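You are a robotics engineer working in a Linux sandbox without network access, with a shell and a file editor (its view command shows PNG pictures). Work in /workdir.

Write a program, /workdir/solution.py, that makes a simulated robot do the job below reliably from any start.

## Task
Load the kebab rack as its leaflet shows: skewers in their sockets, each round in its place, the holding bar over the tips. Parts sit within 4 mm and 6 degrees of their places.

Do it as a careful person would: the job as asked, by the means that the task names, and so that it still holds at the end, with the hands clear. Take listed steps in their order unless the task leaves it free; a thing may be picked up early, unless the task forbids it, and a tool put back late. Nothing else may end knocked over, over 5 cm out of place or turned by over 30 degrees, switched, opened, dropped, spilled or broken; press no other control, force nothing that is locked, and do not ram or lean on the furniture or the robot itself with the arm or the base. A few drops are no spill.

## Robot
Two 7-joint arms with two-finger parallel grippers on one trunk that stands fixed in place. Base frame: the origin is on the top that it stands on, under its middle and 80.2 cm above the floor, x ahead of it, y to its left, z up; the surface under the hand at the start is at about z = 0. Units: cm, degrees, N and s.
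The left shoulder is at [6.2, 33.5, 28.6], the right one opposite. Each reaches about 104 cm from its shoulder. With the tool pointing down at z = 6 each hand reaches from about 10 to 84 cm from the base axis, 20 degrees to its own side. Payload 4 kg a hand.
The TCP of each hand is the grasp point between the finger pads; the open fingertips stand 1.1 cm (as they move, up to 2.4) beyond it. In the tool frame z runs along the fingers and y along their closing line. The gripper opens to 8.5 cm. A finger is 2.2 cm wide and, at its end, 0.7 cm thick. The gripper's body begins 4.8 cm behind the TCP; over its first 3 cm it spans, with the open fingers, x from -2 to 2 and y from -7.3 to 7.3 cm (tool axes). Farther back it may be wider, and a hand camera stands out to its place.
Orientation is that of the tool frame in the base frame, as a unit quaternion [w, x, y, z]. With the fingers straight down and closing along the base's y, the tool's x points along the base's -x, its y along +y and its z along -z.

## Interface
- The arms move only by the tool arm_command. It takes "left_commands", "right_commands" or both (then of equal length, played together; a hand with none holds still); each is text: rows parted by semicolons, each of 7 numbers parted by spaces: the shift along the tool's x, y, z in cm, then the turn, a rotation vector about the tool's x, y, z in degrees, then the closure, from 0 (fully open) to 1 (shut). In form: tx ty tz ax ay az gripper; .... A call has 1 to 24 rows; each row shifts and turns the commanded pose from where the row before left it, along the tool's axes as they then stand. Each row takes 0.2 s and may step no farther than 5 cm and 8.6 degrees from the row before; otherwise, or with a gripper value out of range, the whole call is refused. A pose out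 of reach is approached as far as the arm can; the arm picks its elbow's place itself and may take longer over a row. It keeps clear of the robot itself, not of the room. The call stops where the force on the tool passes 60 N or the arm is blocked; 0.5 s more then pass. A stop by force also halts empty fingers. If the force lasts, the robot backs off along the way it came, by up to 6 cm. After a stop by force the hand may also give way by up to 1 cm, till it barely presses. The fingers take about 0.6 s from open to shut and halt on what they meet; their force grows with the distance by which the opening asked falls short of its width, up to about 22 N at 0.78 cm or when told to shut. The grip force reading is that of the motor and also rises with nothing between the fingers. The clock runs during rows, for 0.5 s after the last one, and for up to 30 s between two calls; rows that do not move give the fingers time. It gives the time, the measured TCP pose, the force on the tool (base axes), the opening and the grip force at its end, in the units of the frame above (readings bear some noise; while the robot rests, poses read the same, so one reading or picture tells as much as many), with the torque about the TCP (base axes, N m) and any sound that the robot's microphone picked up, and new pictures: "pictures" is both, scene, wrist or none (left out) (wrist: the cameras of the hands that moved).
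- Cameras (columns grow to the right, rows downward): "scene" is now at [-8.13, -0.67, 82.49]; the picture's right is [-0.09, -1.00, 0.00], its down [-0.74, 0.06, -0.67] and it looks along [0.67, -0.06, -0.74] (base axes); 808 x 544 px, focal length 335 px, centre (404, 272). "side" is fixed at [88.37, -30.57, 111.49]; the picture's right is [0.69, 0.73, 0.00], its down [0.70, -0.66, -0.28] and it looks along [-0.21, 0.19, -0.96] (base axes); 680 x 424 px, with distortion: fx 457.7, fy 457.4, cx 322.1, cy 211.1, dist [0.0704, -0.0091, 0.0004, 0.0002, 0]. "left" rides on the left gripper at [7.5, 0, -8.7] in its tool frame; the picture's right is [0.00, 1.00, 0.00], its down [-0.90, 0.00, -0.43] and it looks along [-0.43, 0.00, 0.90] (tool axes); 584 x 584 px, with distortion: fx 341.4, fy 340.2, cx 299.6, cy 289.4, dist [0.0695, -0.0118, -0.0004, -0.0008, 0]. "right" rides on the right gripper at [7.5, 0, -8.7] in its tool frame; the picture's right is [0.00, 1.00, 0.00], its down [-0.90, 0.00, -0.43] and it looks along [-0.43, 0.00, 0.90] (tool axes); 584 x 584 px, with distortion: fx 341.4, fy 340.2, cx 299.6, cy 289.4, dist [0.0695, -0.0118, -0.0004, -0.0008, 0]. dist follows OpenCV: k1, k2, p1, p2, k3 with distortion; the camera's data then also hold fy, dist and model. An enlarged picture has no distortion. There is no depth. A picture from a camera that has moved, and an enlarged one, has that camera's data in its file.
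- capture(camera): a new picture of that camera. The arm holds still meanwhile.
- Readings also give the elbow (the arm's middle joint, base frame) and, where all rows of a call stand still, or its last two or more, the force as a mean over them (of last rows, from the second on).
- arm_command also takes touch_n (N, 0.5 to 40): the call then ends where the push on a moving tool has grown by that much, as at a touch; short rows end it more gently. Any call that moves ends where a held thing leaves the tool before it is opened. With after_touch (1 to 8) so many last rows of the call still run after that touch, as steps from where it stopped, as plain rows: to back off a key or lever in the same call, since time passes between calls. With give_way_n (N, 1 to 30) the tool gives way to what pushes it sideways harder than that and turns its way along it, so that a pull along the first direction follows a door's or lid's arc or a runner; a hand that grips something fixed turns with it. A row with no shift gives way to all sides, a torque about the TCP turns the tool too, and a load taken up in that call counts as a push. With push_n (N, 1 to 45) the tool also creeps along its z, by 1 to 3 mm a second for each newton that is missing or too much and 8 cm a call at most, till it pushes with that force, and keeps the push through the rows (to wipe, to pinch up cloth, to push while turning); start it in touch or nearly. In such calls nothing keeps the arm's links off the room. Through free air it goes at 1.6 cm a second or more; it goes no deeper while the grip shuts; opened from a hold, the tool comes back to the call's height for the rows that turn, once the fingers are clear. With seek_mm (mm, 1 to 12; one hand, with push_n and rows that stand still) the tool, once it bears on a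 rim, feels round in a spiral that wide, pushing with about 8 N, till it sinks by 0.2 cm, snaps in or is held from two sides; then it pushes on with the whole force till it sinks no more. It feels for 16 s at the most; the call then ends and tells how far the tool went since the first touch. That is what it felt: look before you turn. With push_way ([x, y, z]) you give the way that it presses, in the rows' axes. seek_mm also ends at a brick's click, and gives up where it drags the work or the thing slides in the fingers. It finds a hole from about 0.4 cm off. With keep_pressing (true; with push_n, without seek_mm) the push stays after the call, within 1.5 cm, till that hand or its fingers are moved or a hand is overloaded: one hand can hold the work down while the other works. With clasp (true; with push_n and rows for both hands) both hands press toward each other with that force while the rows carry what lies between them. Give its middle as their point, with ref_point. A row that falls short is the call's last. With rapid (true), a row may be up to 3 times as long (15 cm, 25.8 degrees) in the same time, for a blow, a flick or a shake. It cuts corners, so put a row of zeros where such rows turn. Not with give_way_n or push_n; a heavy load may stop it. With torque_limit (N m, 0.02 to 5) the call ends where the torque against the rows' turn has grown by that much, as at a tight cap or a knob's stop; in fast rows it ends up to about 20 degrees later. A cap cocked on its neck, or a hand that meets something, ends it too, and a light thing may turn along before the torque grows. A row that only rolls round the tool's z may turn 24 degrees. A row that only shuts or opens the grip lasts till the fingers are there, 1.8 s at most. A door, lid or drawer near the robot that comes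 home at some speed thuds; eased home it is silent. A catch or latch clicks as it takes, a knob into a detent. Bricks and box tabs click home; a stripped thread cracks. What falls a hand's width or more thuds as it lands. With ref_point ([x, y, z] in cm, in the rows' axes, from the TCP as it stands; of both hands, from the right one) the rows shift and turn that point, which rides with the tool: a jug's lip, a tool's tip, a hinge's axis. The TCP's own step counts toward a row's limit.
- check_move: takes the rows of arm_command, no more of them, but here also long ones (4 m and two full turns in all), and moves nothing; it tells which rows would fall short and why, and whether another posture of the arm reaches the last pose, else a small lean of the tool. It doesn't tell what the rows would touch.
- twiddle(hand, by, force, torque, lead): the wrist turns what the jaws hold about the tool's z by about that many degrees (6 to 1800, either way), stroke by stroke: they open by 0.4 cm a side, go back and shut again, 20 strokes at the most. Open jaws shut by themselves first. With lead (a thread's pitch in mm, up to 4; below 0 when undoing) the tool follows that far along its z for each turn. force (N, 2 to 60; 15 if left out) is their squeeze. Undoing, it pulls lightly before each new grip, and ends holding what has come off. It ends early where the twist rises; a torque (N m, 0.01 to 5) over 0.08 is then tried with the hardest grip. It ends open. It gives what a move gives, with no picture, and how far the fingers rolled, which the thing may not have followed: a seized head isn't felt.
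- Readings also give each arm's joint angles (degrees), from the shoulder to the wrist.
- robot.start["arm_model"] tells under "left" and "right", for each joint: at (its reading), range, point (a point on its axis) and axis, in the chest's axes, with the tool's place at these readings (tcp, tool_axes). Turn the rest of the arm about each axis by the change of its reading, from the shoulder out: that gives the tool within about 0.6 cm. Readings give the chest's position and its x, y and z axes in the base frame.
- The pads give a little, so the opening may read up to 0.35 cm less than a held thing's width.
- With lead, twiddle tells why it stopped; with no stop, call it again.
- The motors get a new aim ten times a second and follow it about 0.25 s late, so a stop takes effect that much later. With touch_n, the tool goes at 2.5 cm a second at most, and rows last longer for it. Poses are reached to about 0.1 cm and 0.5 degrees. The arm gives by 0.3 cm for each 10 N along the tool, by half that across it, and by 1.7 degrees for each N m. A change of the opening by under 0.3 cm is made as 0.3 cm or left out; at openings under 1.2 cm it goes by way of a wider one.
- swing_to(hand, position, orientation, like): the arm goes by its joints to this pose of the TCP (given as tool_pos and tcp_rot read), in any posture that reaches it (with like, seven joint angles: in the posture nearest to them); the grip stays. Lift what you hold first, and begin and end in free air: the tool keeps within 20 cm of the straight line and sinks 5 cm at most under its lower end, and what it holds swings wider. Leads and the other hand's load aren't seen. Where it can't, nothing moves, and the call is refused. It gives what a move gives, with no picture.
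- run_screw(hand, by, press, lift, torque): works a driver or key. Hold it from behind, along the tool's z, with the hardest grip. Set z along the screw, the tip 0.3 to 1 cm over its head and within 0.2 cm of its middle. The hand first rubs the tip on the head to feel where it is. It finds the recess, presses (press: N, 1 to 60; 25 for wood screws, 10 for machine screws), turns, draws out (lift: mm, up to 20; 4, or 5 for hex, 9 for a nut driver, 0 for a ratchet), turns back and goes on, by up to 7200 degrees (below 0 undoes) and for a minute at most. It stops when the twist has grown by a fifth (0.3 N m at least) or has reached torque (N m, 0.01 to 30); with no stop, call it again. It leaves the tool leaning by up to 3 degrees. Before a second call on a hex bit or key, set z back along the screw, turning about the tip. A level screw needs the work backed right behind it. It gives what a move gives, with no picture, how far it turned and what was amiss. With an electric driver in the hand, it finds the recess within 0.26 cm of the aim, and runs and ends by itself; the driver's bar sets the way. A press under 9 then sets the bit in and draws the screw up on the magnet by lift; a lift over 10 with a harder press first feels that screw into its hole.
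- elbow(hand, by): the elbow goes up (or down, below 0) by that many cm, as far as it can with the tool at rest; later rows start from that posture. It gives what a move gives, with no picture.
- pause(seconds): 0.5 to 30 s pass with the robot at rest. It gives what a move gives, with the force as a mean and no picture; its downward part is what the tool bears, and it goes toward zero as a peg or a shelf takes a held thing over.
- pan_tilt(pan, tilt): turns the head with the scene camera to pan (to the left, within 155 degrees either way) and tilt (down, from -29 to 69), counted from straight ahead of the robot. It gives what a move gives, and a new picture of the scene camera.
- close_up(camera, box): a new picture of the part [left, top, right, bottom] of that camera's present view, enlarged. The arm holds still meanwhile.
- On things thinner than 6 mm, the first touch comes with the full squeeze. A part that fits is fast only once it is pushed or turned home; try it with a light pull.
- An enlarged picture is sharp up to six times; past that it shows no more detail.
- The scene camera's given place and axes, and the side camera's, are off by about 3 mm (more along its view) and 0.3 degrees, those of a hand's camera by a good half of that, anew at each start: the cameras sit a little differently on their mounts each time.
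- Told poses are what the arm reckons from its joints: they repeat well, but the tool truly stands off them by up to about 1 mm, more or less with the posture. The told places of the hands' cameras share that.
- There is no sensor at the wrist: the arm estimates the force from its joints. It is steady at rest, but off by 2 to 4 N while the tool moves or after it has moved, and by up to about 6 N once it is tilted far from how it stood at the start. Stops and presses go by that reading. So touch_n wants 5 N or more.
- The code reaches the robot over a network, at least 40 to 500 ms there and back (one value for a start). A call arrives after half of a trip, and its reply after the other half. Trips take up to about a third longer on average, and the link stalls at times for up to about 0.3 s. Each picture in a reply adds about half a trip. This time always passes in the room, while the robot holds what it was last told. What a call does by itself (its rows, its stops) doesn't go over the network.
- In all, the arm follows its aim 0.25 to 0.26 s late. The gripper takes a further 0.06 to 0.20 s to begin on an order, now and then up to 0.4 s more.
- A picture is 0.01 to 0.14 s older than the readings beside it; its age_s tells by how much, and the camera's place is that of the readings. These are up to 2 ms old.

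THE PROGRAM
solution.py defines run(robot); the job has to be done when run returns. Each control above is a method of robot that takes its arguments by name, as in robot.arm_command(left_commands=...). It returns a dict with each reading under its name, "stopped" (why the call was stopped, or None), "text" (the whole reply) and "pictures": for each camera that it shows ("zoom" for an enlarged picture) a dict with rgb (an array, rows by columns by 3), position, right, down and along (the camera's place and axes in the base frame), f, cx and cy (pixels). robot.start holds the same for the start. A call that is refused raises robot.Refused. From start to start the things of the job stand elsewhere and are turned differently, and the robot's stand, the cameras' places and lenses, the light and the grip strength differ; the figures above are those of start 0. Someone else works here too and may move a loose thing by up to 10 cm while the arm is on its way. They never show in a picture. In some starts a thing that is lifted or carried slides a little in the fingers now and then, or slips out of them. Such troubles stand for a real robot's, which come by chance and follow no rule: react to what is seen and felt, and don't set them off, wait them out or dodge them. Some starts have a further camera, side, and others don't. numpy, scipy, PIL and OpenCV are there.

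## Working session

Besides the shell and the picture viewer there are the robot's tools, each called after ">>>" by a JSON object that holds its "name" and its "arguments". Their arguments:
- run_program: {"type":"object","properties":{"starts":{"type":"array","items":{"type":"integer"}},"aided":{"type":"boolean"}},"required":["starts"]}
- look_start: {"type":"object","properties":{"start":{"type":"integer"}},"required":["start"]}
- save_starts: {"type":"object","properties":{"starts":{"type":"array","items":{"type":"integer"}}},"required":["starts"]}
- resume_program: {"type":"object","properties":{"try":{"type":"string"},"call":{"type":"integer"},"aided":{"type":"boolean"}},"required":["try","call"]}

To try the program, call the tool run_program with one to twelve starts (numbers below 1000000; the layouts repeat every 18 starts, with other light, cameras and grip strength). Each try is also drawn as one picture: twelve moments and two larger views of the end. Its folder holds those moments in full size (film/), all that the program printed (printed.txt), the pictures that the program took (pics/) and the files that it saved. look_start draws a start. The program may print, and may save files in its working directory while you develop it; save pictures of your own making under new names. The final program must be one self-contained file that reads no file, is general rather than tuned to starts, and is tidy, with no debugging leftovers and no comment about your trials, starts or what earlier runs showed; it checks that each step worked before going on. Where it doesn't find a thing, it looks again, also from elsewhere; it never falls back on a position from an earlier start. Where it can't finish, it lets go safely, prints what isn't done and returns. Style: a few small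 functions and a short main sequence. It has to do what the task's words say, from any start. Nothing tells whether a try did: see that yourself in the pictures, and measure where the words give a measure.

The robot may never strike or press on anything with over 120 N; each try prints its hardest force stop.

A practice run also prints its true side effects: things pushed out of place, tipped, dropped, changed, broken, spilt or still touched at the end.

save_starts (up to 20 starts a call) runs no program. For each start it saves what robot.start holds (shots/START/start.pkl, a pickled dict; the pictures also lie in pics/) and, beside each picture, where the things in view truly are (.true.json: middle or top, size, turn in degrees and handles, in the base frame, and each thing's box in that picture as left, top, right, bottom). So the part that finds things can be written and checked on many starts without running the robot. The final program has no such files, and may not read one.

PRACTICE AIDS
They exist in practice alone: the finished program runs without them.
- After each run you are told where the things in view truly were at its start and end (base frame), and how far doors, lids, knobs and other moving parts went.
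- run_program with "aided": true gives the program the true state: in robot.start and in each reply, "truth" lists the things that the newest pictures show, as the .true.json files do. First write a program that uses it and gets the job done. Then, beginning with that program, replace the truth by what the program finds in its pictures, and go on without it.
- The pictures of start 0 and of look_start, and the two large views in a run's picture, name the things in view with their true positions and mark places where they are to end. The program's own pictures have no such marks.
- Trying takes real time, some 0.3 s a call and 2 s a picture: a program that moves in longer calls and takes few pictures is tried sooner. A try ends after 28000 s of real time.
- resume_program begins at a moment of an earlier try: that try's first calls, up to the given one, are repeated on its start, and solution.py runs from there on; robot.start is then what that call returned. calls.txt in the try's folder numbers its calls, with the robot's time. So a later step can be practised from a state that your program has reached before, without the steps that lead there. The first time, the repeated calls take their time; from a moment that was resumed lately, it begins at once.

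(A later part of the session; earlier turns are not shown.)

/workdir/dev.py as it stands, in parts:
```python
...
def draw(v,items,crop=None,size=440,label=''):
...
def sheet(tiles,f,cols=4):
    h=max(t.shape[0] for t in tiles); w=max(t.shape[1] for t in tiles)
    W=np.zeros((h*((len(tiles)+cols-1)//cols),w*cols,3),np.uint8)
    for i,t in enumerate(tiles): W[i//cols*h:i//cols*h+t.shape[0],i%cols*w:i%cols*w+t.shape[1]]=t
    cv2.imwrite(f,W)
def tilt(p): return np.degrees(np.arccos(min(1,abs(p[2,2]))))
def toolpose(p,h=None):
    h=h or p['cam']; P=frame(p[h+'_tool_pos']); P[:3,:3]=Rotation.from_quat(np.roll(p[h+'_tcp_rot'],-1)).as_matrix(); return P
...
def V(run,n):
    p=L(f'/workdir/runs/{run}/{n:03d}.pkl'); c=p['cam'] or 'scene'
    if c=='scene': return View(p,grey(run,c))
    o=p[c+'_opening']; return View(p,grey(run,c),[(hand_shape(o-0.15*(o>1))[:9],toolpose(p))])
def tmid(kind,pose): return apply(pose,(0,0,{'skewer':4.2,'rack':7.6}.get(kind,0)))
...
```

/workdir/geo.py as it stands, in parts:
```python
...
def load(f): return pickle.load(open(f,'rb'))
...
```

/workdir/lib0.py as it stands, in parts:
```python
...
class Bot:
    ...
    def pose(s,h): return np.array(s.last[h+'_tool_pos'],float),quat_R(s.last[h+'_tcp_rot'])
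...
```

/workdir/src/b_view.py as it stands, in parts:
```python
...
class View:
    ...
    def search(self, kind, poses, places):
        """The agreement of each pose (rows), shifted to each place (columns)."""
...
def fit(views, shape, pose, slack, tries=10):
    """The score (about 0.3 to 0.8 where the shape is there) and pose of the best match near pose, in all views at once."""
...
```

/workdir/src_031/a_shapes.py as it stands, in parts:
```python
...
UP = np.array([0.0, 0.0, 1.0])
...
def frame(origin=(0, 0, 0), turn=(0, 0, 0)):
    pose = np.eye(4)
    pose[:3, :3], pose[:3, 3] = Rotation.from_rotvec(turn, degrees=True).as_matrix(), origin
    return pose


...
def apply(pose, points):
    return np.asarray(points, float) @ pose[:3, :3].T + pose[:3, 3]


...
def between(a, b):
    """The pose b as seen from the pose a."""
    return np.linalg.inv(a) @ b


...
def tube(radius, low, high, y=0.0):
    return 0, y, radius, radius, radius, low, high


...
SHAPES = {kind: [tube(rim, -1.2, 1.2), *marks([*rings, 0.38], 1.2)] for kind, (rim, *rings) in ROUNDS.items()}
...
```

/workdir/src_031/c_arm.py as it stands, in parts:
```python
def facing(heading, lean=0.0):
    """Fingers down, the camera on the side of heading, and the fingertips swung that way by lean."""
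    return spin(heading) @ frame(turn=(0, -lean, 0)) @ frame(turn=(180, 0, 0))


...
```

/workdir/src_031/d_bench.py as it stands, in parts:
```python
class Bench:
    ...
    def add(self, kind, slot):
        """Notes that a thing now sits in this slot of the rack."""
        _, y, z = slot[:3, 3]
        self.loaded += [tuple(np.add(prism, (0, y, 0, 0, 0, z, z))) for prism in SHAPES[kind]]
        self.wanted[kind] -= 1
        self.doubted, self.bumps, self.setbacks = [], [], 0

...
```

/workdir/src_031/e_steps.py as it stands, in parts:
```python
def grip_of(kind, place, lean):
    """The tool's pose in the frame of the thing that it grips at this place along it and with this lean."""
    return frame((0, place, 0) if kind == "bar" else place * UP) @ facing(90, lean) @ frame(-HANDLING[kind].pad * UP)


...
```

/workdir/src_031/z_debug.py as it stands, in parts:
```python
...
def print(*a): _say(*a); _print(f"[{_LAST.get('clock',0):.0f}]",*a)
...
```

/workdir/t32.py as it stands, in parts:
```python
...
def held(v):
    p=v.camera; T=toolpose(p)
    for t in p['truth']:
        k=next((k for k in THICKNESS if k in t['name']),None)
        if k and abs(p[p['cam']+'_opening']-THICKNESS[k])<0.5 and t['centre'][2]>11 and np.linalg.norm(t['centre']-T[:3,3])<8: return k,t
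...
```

```bash
cd /workdir && export OMP_NUM_THREADS=1; grep -h -A1 "fit #.* skewer" runs/031_*/log.txt | grep "skewer" | awk '{$1="";print}' | cut -c1-130 | head -80; python - <<'E'
from t32 import *
T=[]
for run,n in (('031_start173',11),('031_start173',23),('031_start176',11),('031_start184',17)):
    v=V(run,n); Tl=toolpose(v.camera); h=held(v); pose=Tl@np.linalg.inv(grip_of('skewer',7.4,np.degrees(np.arcsin(Tl[2,0]))))
    s,p=fit([v],SHAPES['skewer'],pose@frame(-1.2*UP),np.array([0.1,2,1.6,14,0.5,0,0,0]),tries=30)
    T.append(draw(v,[(SHAPES['skewer'],p)],size=400,label=f'{s:.2f}',crop=(230,190,140,240)))
sheet(T,'v/show.png',4)
E
```

```text
 fit #10 skewer 0.40 moved [-0.01 0. 0.03] tilt 0.0 err [0.07 0.11 0.65] truetilt 0
 fit #12 skewer 0.49 moved [-0.11 -0.02 0.02] tilt 0.3 err [0.16 0.04 0.63] truetilt 1
 fit #12 skewer 0.50 moved [-0.12 -0.03 -0.06] tilt 0.6 err [0.13 0.07 0.55] truetilt 1
 fit #13 skewer 0.40 moved [-0.04 0.05 -0.1 ] tilt 0.0 err [ 0.07 -0. 0.51] truetilt 0
 DONE skewer
 fit #16 skewer 0.42 moved [ 0.02 -0.01 0.07] tilt 0.0 err [0.08 0.12 0.63] truetilt 0
 fit #18 skewer 0.52 moved [-0.06 -0.1 -0.08] tilt 0.2 err [0.12 0.04 0.47] truetilt 0
 fit #18 skewer 0.52 moved [-0.06 -0.1 -0.08] tilt 0.3 err [0.12 0.04 0.47] truetilt 0
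 fit #19 skewer 0.41 moved [-0.02 0.07 -0.08] tilt 0.0 err [0.09 0.01 0.52] truetilt 0
 DONE skewer
 fit #22 skewer 0.35 moved [-0.03 -0.01 -0. ] tilt 0.0 err [0.02 0.13 0.61] truetilt 0
 fit #24 skewer 0.52 moved [-0.04 -0.08 0.17] tilt 1.3 err [ 0.14 -0.04 0.73] truetilt 1
 fit #24 skewer 0.42 moved [-0.06 -0.01 0.5 ] tilt 2.1 err [ 0.12 -0.32 1.06] truetilt 1
 fit #25 skewer 0.40 moved [-0.03 0.05 -0.27] tilt 0.0 err [ 0.07 -0.01 0.48] truetilt 0
 DONE skewer
 fit #10 skewer 0.55 moved [0.02 0.01 0.05] tilt 0.0 err [ 0.03 -0.15 0.48] truetilt 0
 fit #12 skewer 0.44 moved [ 0.07 -0.01 -0.03] tilt 1.1 err [ 0.06 -0.08 0.49] truetilt 0
 fit #12 skewer 0.44 moved [ 0.07 -0.01 -0.03] tilt 1.1 err [ 0.06 -0.08 0.49] truetilt 0
 fit #13 skewer 0.34 moved [-0.02 0.07 -0.1 ] tilt 0.0 err [-0.09 -0.2 0.4 ] truetilt 0
 DONE skewer
 fit #16 skewer 0.51 moved [0.02 0.01 0.03] tilt 0.0 err [ 0.35 -0.08 0.42] truetilt 0
 fit #18 skewer 0.40 moved [ 0.02 -0.02 -0.03] tilt 0.6 err [-0.04 -0.28 0.34] truetilt 0
 fit #18 skewer 0.40 moved [ 0.02 -0.02 -0.03] tilt 0.6 err [-0.04 -0.28 0.34] truetilt 0
 fit #19 skewer 0.34 moved [ 0.01 0.03 -0.03] tilt 0.0 err [-0.01 -0.23 0.4 ] truetilt 0
 DONE skewer
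 fit #22 skewer 0.51 moved [0.04 0.04 0.04] tilt 0.0 err [ 0.32 -0.09 0.44] truetilt 0
 fit #24 skewer 0.51 moved [-0. 0.05 0.1 ] tilt 0.4 err [-0.05 -0.24 0.47] truetilt 0
 fit #24 skewer 0.57 moved [-0. 0.06 0.12] tilt 0.5 err [-0.05 -0.24 0.49] truetilt 0
 fit #25 skewer 0.38 moved [-0. 0.01 -0.03] tilt 0.0 err [ 0.03 -0.32 0.44] truetilt 0
 DONE skewer
 fit #10 skewer 0.43 moved [0.05 0.14 0.02] tilt 0.0 err [-0.09 0.04 0.02] truetilt 0
 fit #12 skewer 0.35 moved [-0.09 0.31 0.55] tilt 1.2 err [ 0.13 -0.15 0.56] truetilt 0
 fit #12 skewer 0.44 moved [-0.08 0.2 0.02] tilt 0.7 err [0. 0.04 0.04] truetilt 0
 fit #13 skewer 0.40 moved [-0.02 0.08 -0.25] tilt 0.0 err [ 0.02 0.09 -0.2 ] truetilt 0
 DONE skewer
 fit #16 skewer 0.46 moved [-0.02 0.01 -0.02] tilt 0.0 err [ 0.07 0. -0. ] truetilt 0
 fit #18 skewer 0.49 moved [-0.03 -0. 0.05] tilt 0.4 err [0.09 0.03 0.06] truetilt 0
 fit #18 skewer 0.49 moved [-0.03 -0. 0.04] tilt 0.4 err [0.09 0.03 0.05] truetilt 0
 fit #19 skewer 0.36 moved [ 0.01 0.17 -0.1 ] tilt 0.0 err [-0.02 0.08 -0.11] truetilt 0
 DONE skewer
 fit #22 skewer 0.53 moved [-0. 0.01 -0.03] tilt 0.0 err [-0.12 0.01 0.05] truetilt 0
 fit #24 skewer 0.42 moved [-0.14 0.12 0.05] tilt 1.4 err [ 0.01 -0.22 0.15] truetilt 0
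 fit #24 skewer 0.55 moved [-0.12 0.11 0.01] tilt 0.8 err [ 0.14 -0.13 0.12] truetilt 0
 fit #25 skewer 0.38 moved [ 0.05 0.07 -0.15] tilt 0.0 err [ 0.11 -0.02 0.02] truetilt 0
 DONE skewer
 fit #10 skewer 0.47 moved [-0.03 -0.08 -0.18] tilt 0.0 err [ 0.08 -0.03 0.04] truetilt 0
 fit #12 skewer -0.00 moved [-0.01 0.6 1.56] tilt 3.3 err [-0.46 0.39 4.47] truetilt 18
 fit #12 skewer 0.07 moved [-0.01 0.92 1.28] tilt 1.6 err [-0.32 0.27 4.2 ] truetilt 18
 Trying again: the skewer can't be made out in the fingers.
 fit #10 skewer 0.54 moved [-0.02 -0.02 -0.12] tilt 0.0 err [-0.25 0.06 -0.12] truetilt 0
 fit #12 skewer 0.51 moved [ 0.06 0.03 -0.04] tilt 1.0 err [-0.14 0.18 -0.06] truetilt 0
 fit #12 skewer 0.49 moved [ 0.06 0.01 -0.08] tilt 0.7 err [-0.16 0.15 -0.1 ] truetilt 0
 fit #13 skewer 0.27 moved [ 0.01 0.14 -0.23] tilt 0.0 err [-0.1 0.25 -0.22] truetilt 0
 DONE skewer
 fit #16 skewer 0.52 moved [ 0.01 0. -0.07] tilt 0.0 err [-0.26 -0.08 -0.07] truetilt 0
 fit #18 skewer 0.48 moved [ 0.15 0.07 -0. ] tilt 1.6 err [-0.09 0.08 -0.07] truetilt 0
 fit #18 skewer 0.49 moved [ 0.15 0.07 -0.01] tilt 1.6 err [-0.09 0.08 -0.07] truetilt 0
 fit #19 skewer 0.29 moved [ 0.04 0.1 -0.28] tilt 0.0 err [-0.17 0.23 -0.27] truetilt 0
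 DONE skewer
 fit #22 skewer 0.47 moved [ 0.03 0.04 -0.07] tilt 0.0 err [-0.07 -0.23 -0.07] truetilt 0
 fit #24 skewer 0.05 moved [ 0.08 -0.15 0.32] tilt 0.2 err [-0.26 0.72 2.89] truetilt 5
 fit #24 skewer 0.04 moved [0.08 1. 1.52] tilt 4.2 err [-0.17 -0.74 4.08] truetilt 5
 Trying again: the skewer can't be made out in the fingers.
 fit #10 skewer 0.37 moved [ 0.06 0.1 -0.1 ] tilt 0.0 err [-0.05 -0.03 -0.1 ] truetilt 0
 fit #12 skewer 0.37 moved [ 0.08 0.02 -0.17] tilt 1.2 err [ 0.07 0.05 -0.13] truetilt 0
 fit #12 skewer 0.42 moved [ 0.07 -0.03 -0.28] tilt 1.2 err [ 0.08 0.08 -0.24] truetilt 0
 fit #13 skewer 0.34 moved [ 0.05 0.08 -0.22] tilt 0.0 err [ 0.19 0.25 -0.45] truetilt 0
 DONE skewer
 fit #16 skewer 0.37 moved [ 0.07 0.08 -0.07] tilt 0.0 err [-0.05 -0.01 -0.07] truetilt 0
 fit #18 skewer 0.40 moved [ 0.04 -0.01 -0.13] tilt 0.7 err [ 0.12 0.2 -0.14] truetilt 0
 fit #18 skewer 0.41 moved [ 0.04 -0.01 -0.13] tilt 0.7 err [ 0.13 0.2 -0.14] truetilt 0
 fit #19 skewer 0.32 moved [ 0.06 0.11 -0.21] tilt 0.0 err [ 0.13 0.34 -0.45] truetilt 0
 DONE skewer
 fit #22 skewer 0.40 moved [ 0.01 -0.01 -0.33] tilt 0.0 err [-0.1 -0.11 -0.33] truetilt 0
 fit #24 skewer 0.54 moved [ 0.06 -0.1 -0.29] tilt 0.3 err [ 0.03 0.21 -0.28] truetilt 0
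 fit #24 skewer 0.55 moved [ 0.06 -0.1 -0.29] tilt 0.3 err [ 0.03 0.22 -0.28] truetilt 0
 fit #25 skewer 0.45 moved [-0.07 0.08 -0.01] tilt 0.0 err [-0.01 0.38 -0.48] truetilt 0
 DONE skewer
 fit #10 skewer 0.46 moved [ 0.02 0.03 -0.01] tilt 0.0 err [-0.15 0.22 0.07] truetilt 0
 fit #12 skewer 0.62 moved [ 0.1 -0. 0.08] tilt 0.5 err [0.04 0.2 0.17] truetilt 0
```

View /workdir/v/show.png

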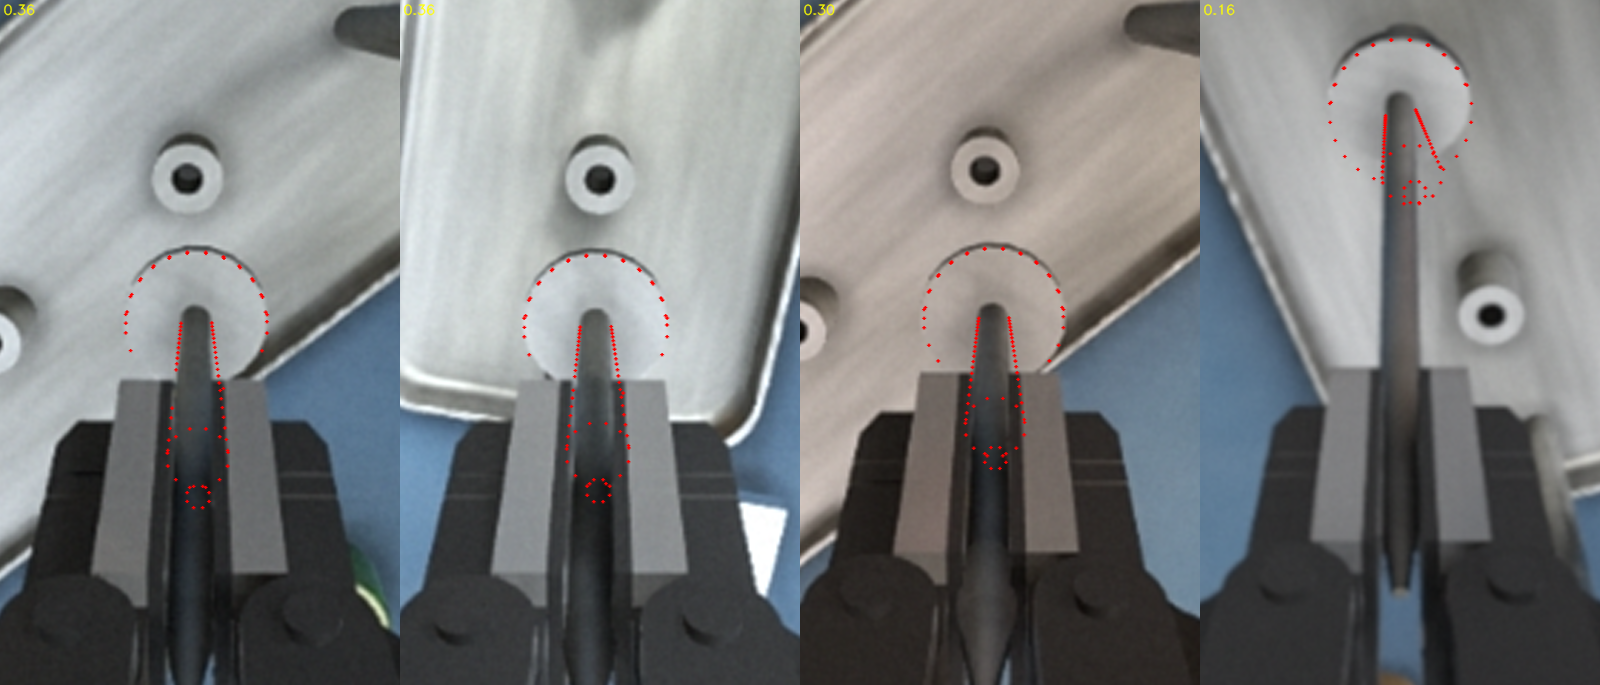

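```bash
cd /workdir && cat > t37.py <<'E'
"""held skewer in the full view: narrow and wide fits"""
from t32 import *
import sys
C=[]
for run in sorted(glob.glob('runs/031_*')):
    run=run[5:]; last=None
    for l in open(f'runs/{run}/log.txt'):
        m=re.search(r'PLAN \d+s (\w+).* lean (\d+)',l)
        if m: kind,lean=m[1],int(m[2])
        m=re.search(r'fit #(\d+) skewer',l)
        if m and int(m[1])!=last:
            last=int(m[1]); p=pickle.load(open(f'runs/{run}/{last:03d}.pkl','rb'))
            if p[p['cam']+'_opening']<1 and p['f']>400: C.append((run,last-1,lean))
def moved(shape,o): return [tuple(np.add(p,(o[0],o[1],0,0,0,o[2],o[2]))) for p in shape]
def pfit(v,pose,T,sl):
    g=apply(between(pose,T),0.8*UP)*UP
    s,p=fit([v],moved(SHAPES['skewer'],-g),pose@frame(g),np.array(sl),tries=30); return s,p@frame(-g)
for run,n,lean in C[int(sys.argv[1])::2]:
    v=V(run,n); T=toolpose(v.camera); h=held(v)
    if not h: print(run,n,'no truth'); continue
    if lean>30: continue
    L_=np.degrees(np.arcsin(T[2,0])); pose=T@np.linalg.inv(grip_of('skewer',7.4,L_))
    out=[]
    for name,p0,sl in (('narrow',pose,[0.15,0.3,0.4,4,1,0,0,0]),('wide',pose@frame(-1.5*UP),[0.1,0.3,1.4,12,0.5,0,0,0])):
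        t=time.time(); s,p=pfit(v,p0,T,sl); r=between(T,p); x=r[0,3]+(0.8-r[2,3])*r[0,2]/r[2,2]
        out.append(f"{name} {s:.2f} {(tmid('skewer',p)-h[1]['centre']).round(1)} t{tilt(p):.0f} padx {x:.1f}")
        if name=='narrow' or 1:
            v2=V(run,n+1); s2,p2=pfit(v2,p,T,[0.15,0.3,0.4,4,1,0,0,0]); out.append(f"> {s2:.2f} {(tmid('skewer',p2)-h[1]['centre']).round(1)} t{tilt(p2):.0f} |")
    print(run[9:],n,f"L{L_:.0f} true t{h[1]['tilt']} z{apply(np.linalg.inv(T),h[1]['centre'])[2]:.1f}",*out,flush=True)
E
export OMP_NUM_THREADS=1; (python t37.py 0 > v/a.txt & python t37.py 1 > v/b.txt; wait); cat v/a.txt v/b.txt | sort | sed 's/  */ /g'
```

```text
173 11 L10 true t0 z4.7 narrow 0.31 [-0.1 0.1 0.8] t4 padx -0.4 > 0.46 [-0. 0.2 0.6] t4 | wide 0.33 [ 0.4 -0.2 -0.1] t8 padx 0.9 > 0.43 [ 0.6 -0.4 0.3] t10 |
173 17 L10 true t0 z4.4 narrow 0.32 [-0.1 0.1 0.8] t5 padx -0.5 > 0.48 [-0.1 0.2 0.5] t5 | wide 0.23 [-0.1 0.1 0.9] t3 padx -0.5 > 0.55 [-0.1 0.2 0.6] t4 |
173 23 L10 true t1 z4.5 narrow 0.27 [ 0.1 -0.3 1.1] t2 padx 0.2 > 0.27 [ 0.2 -0.6 1.9] t4 | wide 0.31 [ 0.1 -0.5 0.5] t7 padx 0.7 > 0.39 [ 0.1 -0.4 1.2] t4 |
175 11 L-1 true t0 z4.4 narrow 0.38 [-0. -0.2 0.5] t1 padx -0.0 > 0.54 [ 0. -0.1 0.5] t1 | wide 0.33 [ 0.1 -0.2 0.6] t1 padx 0.1 > 0.53 [ 0. -0.1 0.5] t1 |
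175 17 L-10 true t0 z4.4 narrow 0.39 [ 0. -0.3 0.5] t1 padx 0.0 > 0.44 [-0. -0.2 0.6] t3 | wide 0.40 [-0. -0.3 0.5] t1 padx -0.1 > 0.53 [ 0. -0.3 0.6] t2 |
175 23 L-10 true t0 z4.4 narrow 0.55 [-0.1 -0.2 0.6] t2 padx -0.1 > 0.55 [-0. -0.2 0.5] t0 | wide 0.54 [-0.1 -0.2 0.6] t2 padx -0.1 > 0.55 [-0. -0.2 0.5] t0 |
176 11 L10 true t0 z4.0 narrow 0.31 [0.1 0. 0.1] t0 padx 0.1 > 0.48 [0.1 0.1 0.1] t1 | wide 0.33 [ 0. 0. -0.1] t0 padx 0.0 > 0.48 [0.1 0.1 0.1] t1 |
176 17 L10 true t0 z3.9 narrow 0.35 [-0.1 0.2 0.2] t5 padx -0.5 > 0.47 [-0. 0.1 0.2] t3 | wide 0.31 [0.1 0. 0.3] t1 padx 0.1 > 0.44 [0.1 0.1 0.3] t1 |
176 23 L0 true t0 z4.0 narrow 0.35 [-0. -0.3 0.5] t2 padx 0.3 > 0.53 [ 0.1 -0.2 0.1] t1 | wide 0.34 [ 0. -0.2 0.2] t1 padx 0.2 > 0.55 [ 0.1 -0.1 0.1] t1 |
180 11 L10 true t18 z7.0 narrow 0.02 [-1. 0.9 3.6] t6 padx -0.3 > 0.02 [-0.6 0.6 4.7] t6 | wide 0.52 [ 0.1 -0.1 0.1] t18 padx -0.4 > 0.39 [ 0.1 -0.1 0. ] t18 |
181 11 L0 true t0 z3.9 narrow 0.40 [-0.1 0.2 0.1] t2 padx -0.2 > 0.49 [-0.1 0.3 0.1] t3 | wide 0.37 [-0.1 0. -0.3] t2 padx 0.3 > 0.42 [-0.1 0. 0.1] t1 |
181 17 L0 true t0 z4.0 narrow 0.47 [-0.1 0.2 -0.1] t2 padx 0.0 > 0.54 [-0.1 0.2 -0. ] t2 | wide 0.45 [-0.1 0.2 -0.1] t2 padx -0.0 > 0.54 [-0.1 0.2 -0. ] t2 |
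181 23 L0 true t5 z6.6 narrow 0.23 [-0.2 0.1 1.1] t10 padx -0.4 > 0.28 [-0.3 0.4 0.1] t10 | wide 0.28 [-0.2 0.1 -0.1] t4 padx 0.0 > 0.53 [-0.3 0.1 -0.1] t5 |
182 11 L-0 true t0 z4.1 narrow 0.43 [0.1 0.3 0.3] t5 padx -0.4 > 0.48 [0.2 0.3 0.2] t6 | wide 0.36 [ 0.1 0.1 -0.2] t0 padx 0.0 > 0.38 [ 0. 0. -0.] t2 |
182 17 L-0 true t0 z4.0 narrow 0.49 [ 0.2 0.3 -0.2] t1 padx -0.2 > 0.54 [ 0.1 0.3 -0.1] t1 | wide 0.47 [ 0.2 0.3 -0.2] t1 padx -0.2 > 0.54 [ 0.1 0.3 -0.1] t1 |
182 23 L-0 true t0 z4.0 narrow 0.37 [ 0.1 0.2 -0.2] t1 padx -0.0 > 0.57 [ 0. 0.3 -0.3] t0 | wide 0.35 [ 0. 0.4 -0.5] t0 padx -0.3 > 0.55 [ 0. 0.3 -0.3] t0 |
183 11 L0 true t0 z4.0 narrow 0.49 [0.1 0.2 0.1] t0 padx 0.0 > 0.62 [0. 0.2 0.2] t1 | wide 0.49 [0.1 0.2 0.1] t0 padx 0.0 > 0.62 [0. 0.2 0.2] t1 |
183 17 L-0 true t0 z4.1 narrow 0.43 [0.1 0.2 0.2] t1 padx 0.1 > 0.51 [-0. 0.2 0.1] t0 | wide 0.41 [0.1 0.2 0.2] t1 padx 0.1 > 0.51 [0. 0.2 0.1] t0 |
183 23 L0 true t0 z4.2 narrow 0.46 [-0. 0.2 0.1] t1 padx 0.1 > 0.63 [-0.1 0.3 0.1] t0 | wide 0.45 [-0. 0.2 0.1] t1 padx 0.1 > 0.63 [-0.1 0.3 0. ] t0 |
184 11 L0 true t0 z4.0 narrow 0.36 [0.1 0.2 0.2] t2 padx -0.1 > 0.48 [0.1 0.2 0.3] t3 | wide 0.35 [ 0.1 0.2 -0.2] t0 padx -0.0 > 0.46 [0.2 0.3 0.1] t3 |
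184 17 L-0 true t16 z6.3 narrow 0.09 [0.3 0.9 2.4] t4 padx 0.2 > 0.17 [0.3 0.8 2.5] t3 | wide 0.34 [0.1 0.2 0.7] t20 padx -0.6 > 0.12 [0.3 0.7 0.7] t27 |
184 19 L-2 true t14 z6.3 narrow 0.15 [0.8 1.3 3.1] t4 padx -0.2 > 0.17 [0.6 1.5 3.2] t5 | wide 0.23 [0.1 0.2 1.4] t22 padx -0.7 > 0.19 [0.3 0.8 0.7] t28 |
184 21 L0 true t17 z6.2 narrow 0.09 [0.4 1. 2.7] t0 padx 0.4 > 0.18 [0.2 0.5 4. ] t3 | wide 0.21 [0.2 0.3 0.4] t21 padx -0.7 > 0.15 [ 0.3 0.7 -0.1] t25 |
185 11 L-0 true t12 z6.2 narrow 0.09 [0. 0.6 2. ] t10 padx -0.2 > 0.15 [0. 0.9 1.7] t13 | wide 0.32 [-0. 0.5 0.5] t19 padx -1.0 > 0.30 [0. 0.7 0.2] t20 |
186 11 L0 true t0 z4.3 narrow 0.49 [-0.1 -0. 0.2] t1 padx -0.1 > 0.54 [-0.1 -0. 0.2] t0 | wide 0.49 [-0.1 0. 0.2] t1 padx -0.1 > 0.54 [-0.1 -0. 0.2] t0 |
186 17 L-0 true t0 z4.2 narrow 0.49 [ 0.1 -0.1 0.2] t0 padx 0.0 > 0.61 [ 0.1 -0. 0.2] t0 | wide 0.48 [ 0.1 -0.1 0.2] t0 padx 0.0 > 0.61 [ 0.1 -0. 0.2] t0 |
186 23 L0 true t0 z4.3 narrow 0.47 [-0.1 0.1 0.6] t5 padx -0.3 > 0.48 [-0.1 0.2 0.4] t5 | wide 0.41 [-0.1 -0. 0.2] t0 padx 0.0 > 0.52 [-0. -0.1 0.2] t0 |
187 11 L10 true t0 z4.0 narrow 0.29 [-0. -0.3 0.2] t3 padx 0.4 > 0.49 [-0.1 -0. 0.2] t1 | wide 0.27 [-0.1 -0.4 -0.1] t6 padx 0.7 > 0.34 [-0. -0.6 0.6] t7 |
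187 17 L0 true t0 z4.1 narrow 0.45 [-0. 0.1 0.1] t2 padx -0.1 > 0.45 [-0. -0. 0.3] t2 | wide 0.37 [-0.1 0. 0.3] t1 padx -0.1 > 0.44 [-0. -0. 0.3] t2 |
187 23 L-1 true t0 z4.1 narrow 0.48 [-0.1 0.1 0. ] t0 padx 0.0 > 0.63 [-0.1 0.1 0.1] t1 | wide 0.48 [-0.1 0.1 -0. ] t0 padx -0.0 > 0.63 [-0.1 0.1 0.1] t1 |
188 11 L0 true t0 z4.1 narrow 0.56 [-0.1 0.1 0.1] t1 padx -0.0 > 0.60 [-0.1 0.1 0.1] t1 | wide 0.56 [-0.1 0.1 0.1] t1 padx -0.1 > 0.60 [-0.1 0.1 0.1] t1 |
188 50 L-0 true t0 z4.1 narrow 0.49 [-0.2 0.2 0.6] t4 padx -0.4 > 0.60 [-0.1 0.1 0.1] t0 | wide 0.55 [-0.1 0.1 0.2] t0 padx 0.0 > 0.59 [-0.1 0.1 0.1] t0 |
```

```bash
cd /workdir && cat > t38.py <<'E'
"""held skewer: shapes with more weight on the tip"""
from t32 import *
import sys
C=[]
for run in sorted(glob.glob('runs/031_*')):
    run=run[5:]; last=None
    for l in open(f'runs/{run}/log.txt'):
        m=re.search(r'PLAN \d+s (\w+).* lean (\d+)',l)
        if m: kind,lean=m[1],int(m[2])
        m=re.search(r'fit #(\d+) skewer',l)
        if m and int(m[1])!=last:
            last=int(m[1]); p=pickle.load(open(f'runs/{run}/{last:03d}.pkl','rb'))
            if p[p['cam']+'_opening']<1 and p['f']>400: C.append((run,last-1,lean))
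def moved(shape,o): return [tuple(np.add(p,(o[0],o[1],0,0,0,o[2],o[2]))) for p in shape]
def pfit(v,sh,pose,T,sl,tries=30):
    g=apply(between(pose,T),0.8*UP)*UP
    s,p=fit([v],moved(sh,-g),pose@frame(g),np.array(sl),tries=tries); return s,p@frame(-g)
S=SHAPES['skewer']
shapes={'tip3':S[:2]+[S[3]]*3,'tip6':S[:2]+[S[3]]*6,'short3':[tube(0.3,-2.6,5),S[1]]+[S[3]]*3}
if __name__=='__main__':
 for run,n,lean in C[int(sys.argv[1])::2]:
    v=V(run,n); v2=V(run,n+1); T=toolpose(v.camera); h=held(v)
    if not h or lean>30: continue
    L_=np.degrees(np.arcsin(T[2,0])); pose=T@np.linalg.inv(grip_of('skewer',7.4,L_))
    out=[]
    for name,sh in shapes.items():
        s,p=pfit(v,sh,pose@frame(-1.5*UP),T,[0.1,0.4,1.4,12,0.5,0,0,0])
        s2,p2=pfit(v2,sh,p,T,[0.15,0.3,0.4,4,1,0,0,0])
        out.append(f"{name} {s:.2f} {(tmid('skewer',p)-h[1]['centre']).round(1)} t{tilt(p):.0f} > {s2:.2f} t{tilt(p2):.0f} |")
    print(run[9:],n,f"t{h[1]['tilt']}",*out,flush=True)
E
export OMP_NUM_THREADS=1; (python t38.py 0 > v/a.txt & python t38.py 1 > v/b.txt; wait); cat v/a.txt v/b.txt | sort | sed 's/  */ /g'
```

```text
173 11 t0 tip3 0.30 [0. 0. 0.4] t1 > 0.38 t1 | tip6 0.35 [0. 0.1 0.2] t1 > 0.55 t1 | short3 0.43 [0. 0.1 0.3] t1 > 0.70 t1 |
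173 17 t0 tip3 0.48 [0.1 0.1 0.5] t0 > 0.57 t0 | tip6 0.47 [0.1 0.1 0.5] t0 > 0.58 t0 | short3 0.53 [0.1 0. 0.6] t1 > 0.68 t0 |
173 23 t1 tip3 0.43 [0.1 0.1 0.3] t1 > 0.50 t1 | tip6 0.39 [0.1 0.1 0.2] t1 > 0.50 t1 | short3 0.47 [ 0.1 -0. 0.6] t1 > 0.69 t1 |
175 11 t0 tip3 0.37 [ 0.1 -0.1 0.5] t1 > 0.56 t1 | tip6 0.34 [ 0.1 -0.1 0.4] t1 > 0.31 t3 | short3 0.43 [ 0.1 -0.1 0.4] t1 > 0.61 t0 |
175 17 t0 tip3 0.56 [-0. -0.3 0.4] t0 > 0.46 t0 | tip6 0.56 [-0. -0.3 0.4] t0 > 0.63 t1 | short3 0.58 [-0. -0.3 0.4] t0 > 0.42 t1 |
175 23 t0 tip3 0.61 [-0.1 -0.2 0.5] t1 > 0.73 t1 | tip6 0.65 [-0.1 -0.2 0.5] t1 > 0.73 t1 | short3 0.64 [-0. -0.2 0.4] t0 > 0.78 t0 |
176 11 t0 tip3 0.38 [-0. 0.1 -0.3] t1 > 0.46 t0 | tip6 0.36 [ 0.1 0. -0.1] t0 > 0.27 t3 | short3 0.41 [ 0. 0.1 -0.2] t1 > 0.55 t0 |
176 17 t0 tip3 0.40 [0. 0.1 0. ] t0 > 0.58 t0 | tip6 0.39 [0. 0.1 0. ] t0 > 0.58 t0 | short3 0.45 [0.1 0.1 0.1] t1 > 0.61 t1 |
176 23 t0 tip3 0.34 [ 0.2 0. -0.1] t0 > 0.59 t0 | tip6 0.40 [ 0.1 -0.1 -0. ] t0 > 0.59 t0 | short3 0.46 [ 0.1 -0.2 0.1] t0 > 0.69 t0 |
180 11 t18 tip3 0.63 [ 0.1 -0.1 0.1] t18 > 0.79 t18 | tip6 0.63 [ 0.1 -0.1 -0. ] t18 > 0.79 t18 | short3 0.66 [ 0.1 -0.1 0.2] t17 > 0.87 t17 |
181 11 t0 tip3 0.39 [-0.1 0.2 -0.2] t0 > 0.60 t3 | tip6 0.35 [-0.1 0.2 0.1] t2 > 0.49 t2 | short3 0.45 [-0.1 0.2 -0.1] t0 > 0.61 t0 |
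181 17 t0 tip3 0.54 [-0.1 0.2 -0.1] t2 > 0.64 t2 | tip6 0.59 [-0.1 0.2 -0.2] t2 > 0.68 t2 | short3 0.57 [-0.1 0.2 -0.1] t2 > 0.66 t2 |
181 23 t5 tip3 0.57 [-0.3 0.2 -0.2] t5 > 0.77 t5 | tip6 0.60 [-0.3 0.2 -0.2] t5 > 0.78 t5 | short3 0.57 [-0.3 0.2 -0.2] t5 > 0.82 t5 |
182 11 t0 tip3 0.44 [ 0.1 0.2 -0.3] t0 > 0.55 t0 | tip6 0.34 [-0. -0. 0.] t1 > 0.47 t1 | short3 0.47 [ 0.1 0.1 -0.2] t0 > 0.56 t1 |
182 17 t0 tip3 0.56 [ 0.2 0.3 -0.2] t1 > 0.61 t1 | tip6 0.60 [ 0.2 0.3 -0.3] t2 > 0.65 t1 | short3 0.61 [ 0.2 0.3 -0.2] t1 > 0.69 t1 |
182 23 t0 tip3 0.49 [ 0. 0.4 -0.5] t0 > 0.61 t0 | tip6 0.50 [ 0. 0.4 -0.5] t0 > 0.62 t0 | short3 0.54 [ 0. 0.4 -0.4] t0 > 0.74 t0 |
183 11 t0 tip3 0.60 [0.1 0.3 0.1] t0 > 0.71 t1 | tip6 0.61 [0.1 0.3 0.1] t0 > 0.74 t1 | short3 0.70 [0.1 0.3 0.1] t0 > 0.82 t1 |
183 17 t0 tip3 0.52 [0. 0.2 0.1] t0 > 0.67 t0 | tip6 0.50 [0. 0.2 0.1] t0 > 0.66 t0 | short3 0.59 [0. 0.2 0.1] t0 > 0.72 t0 |
183 23 t0 tip3 0.58 [-0.1 0.3 0.1] t0 > 0.71 t0 | tip6 0.60 [-0.1 0.3 0. ] t0 > 0.74 t0 | short3 0.66 [-0.1 0.3 0.1] t0 > 0.83 t0 |
184 11 t0 tip3 0.28 [ 0.1 0.1 -0. ] t0 > 0.48 t0 | tip6 0.27 [0.2 0.3 0.1] t4 > 0.29 t3 | short3 0.44 [ 0.1 0.1 -0.1] t0 > 0.58 t1 |
184 17 t16 tip3 0.09 [0.2 0.3 1.6] t22 > 0.38 t30 | tip6 0.15 [0.1 0.2 1.2] t23 > 0.38 t31 | short3 0.15 [0.2 0.4 1.2] t24 > 0.31 t29 |
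184 19 t14 tip3 0.02 [0.1 0.2 1.5] t22 > 0.32 t27 | tip6 0.20 [0.1 0.1 1.2] t19 > 0.15 t28 | short3 0.33 [0.2 0.3 0.8] t21 > 0.26 t26 |
184 21 t17 tip3 0.26 [0.2 0.4 0.9] t25 > 0.34 t32 | tip6 0.11 [0.2 0.4 1.3] t26 > 0.09 t35 | short3 0.24 [0.2 0.3 1. ] t24 > 0.23 t30 |
185 11 t12 tip3 0.40 [-0. 0.4 0.6] t18 > 0.25 t22 | tip6 0.40 [-0.1 0.3 0.4] t18 > 0.42 t22 | short3 0.35 [-0. 0.4 0.2] t16 > 0.48 t20 |
186 11 t0 tip3 0.54 [-0.1 0. 0.2] t1 > 0.63 t1 | tip6 0.55 [-0.1 0. 0.2] t1 > 0.66 t1 | short3 0.58 [-0.1 0. 0.2] t1 > 0.74 t0 |
186 17 t0 tip3 0.50 [ 0.1 -0.1 0.2] t0 > 0.67 t0 | tip6 0.49 [ 0. -0.1 0.2] t0 > 0.68 t0 | short3 0.53 [ 0.1 -0.1 0.2] t0 > 0.77 t0 |
186 23 t0 tip3 0.44 [-0.1 0. -0.2] t2 > 0.54 t0 | tip6 0.44 [-0.1 0. -0.2] t2 > 0.54 t0 | short3 0.45 [-0.1 0. -0.2] t2 > 0.68 t0 |
187 11 t0 tip3 0.34 [-0.1 -0.1 0.3] t1 > 0.54 t1 | tip6 0.33 [-0.1 -0.1 0.4] t1 > 0.44 t2 | short3 0.38 [-0.1 -0.1 0.2] t1 > 0.55 t1 |
187 17 t0 tip3 0.50 [-0. 0.1 0.1] t2 > 0.52 t2 | tip6 0.53 [-0. 0.1 0.1] t2 > 0.57 t2 | short3 0.53 [-0.1 0.1 -0. ] t0 > 0.70 t0 |
187 23 t0 tip3 0.55 [-0.1 0.1 -0. ] t0 > 0.69 t1 | tip6 0.58 [-0.1 0.1 0. ] t0 > 0.72 t1 | short3 0.62 [-0.1 0.1 -0. ] t0 > 0.77 t1 |
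188 11 t0 tip3 0.63 [-0.1 0.1 0.1] t1 > 0.74 t1 | tip6 0.65 [-0.1 0.1 0.1] t1 > 0.76 t1 | short3 0.70 [-0.1 0.1 0.1] t1 > 0.82 t1 |
188 50 t0 tip3 0.58 [-0.1 0.1 0.2] t0 > 0.64 t0 | tip6 0.55 [-0.1 0.1 0.2] t0 > 0.60 t0 | short3 0.67 [-0.1 0.1 0.2] t0 > 0.76 t0 |
```

```bash
cd /workdir && export OMP_NUM_THREADS=1; python - <<'E'
from t38 import *
T=[]; sh=shapes['short3']
for run,n in (('031_start184',17),('031_start185',11)):
    v=V(run,n); Tl=toolpose(v.camera); h=held(v); pose=Tl@np.linalg.inv(grip_of('skewer',7.4,np.degrees(np.arcsin(Tl[2,0]))))
    s,p=pfit(v,sh,pose@frame(-1.5*UP),Tl,[0.1,0.4,1.4,12,0.5,0,0,0])
    T.append(draw(v,[(sh,p)],size=400,label=f'{s:.2f}',crop=(230,190,140,240)))
    c=apply(np.linalg.inv(Tl),h[1]['centre']); print(c,h[1],v.camera['left_opening'],v.camera['right_opening'])
    q=Tl@frame(c)@frame(turn=(0,h[1]['tilt'],0))@np.linalg.inv(facing(90))@frame(-4.2*UP)
    s,p=pfit(v,sh,q,Tl,[0.1,0.1,0.1,1,0.5,0,0,0]); print(between(Tl,p).round(2))
    T.append(draw(v,[(sh,p)],size=400,label=f'true {s:.2f} t{tilt(p):.0f}',crop=(230,190,140,240)))
sheet(T,'v/show.png',4)
E
```

```text
[1.43 0.02 6.33] {'name': 'steel skewer', 'centre': [53.7, -1.8, 13.0], 'size': [2.8, 2.8, 13.6], 'yaw': -39.0, 'tilt': 16, 'foot_top_z': [6.0, 20.1]} 0.6 8.53
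[[-0.    0.96 -0.27  2.41]
 [ 1.    0.   -0.   -0.03]
 [-0.   -0.27 -0.96 10.4 ]
 [ 0.    0.    0.    1.  ]]
[ 1.14 -0.07  6.17] {'name': 'steel skewer', 'centre': [58.4, 5.9, 12.6], 'size': [2.8, 2.8, 13.6], 'yaw': -49.0, 'tilt': 12, 'foot_top_z': [5.6, 19.7]} 0.6 8.52
[[ 0.    0.98 -0.18  1.77]
 [ 1.   -0.    0.01 -0.  ]
 [ 0.01 -0.18 -0.98 10.43]
 [ 0.    0.    0.    1.  ]]
```

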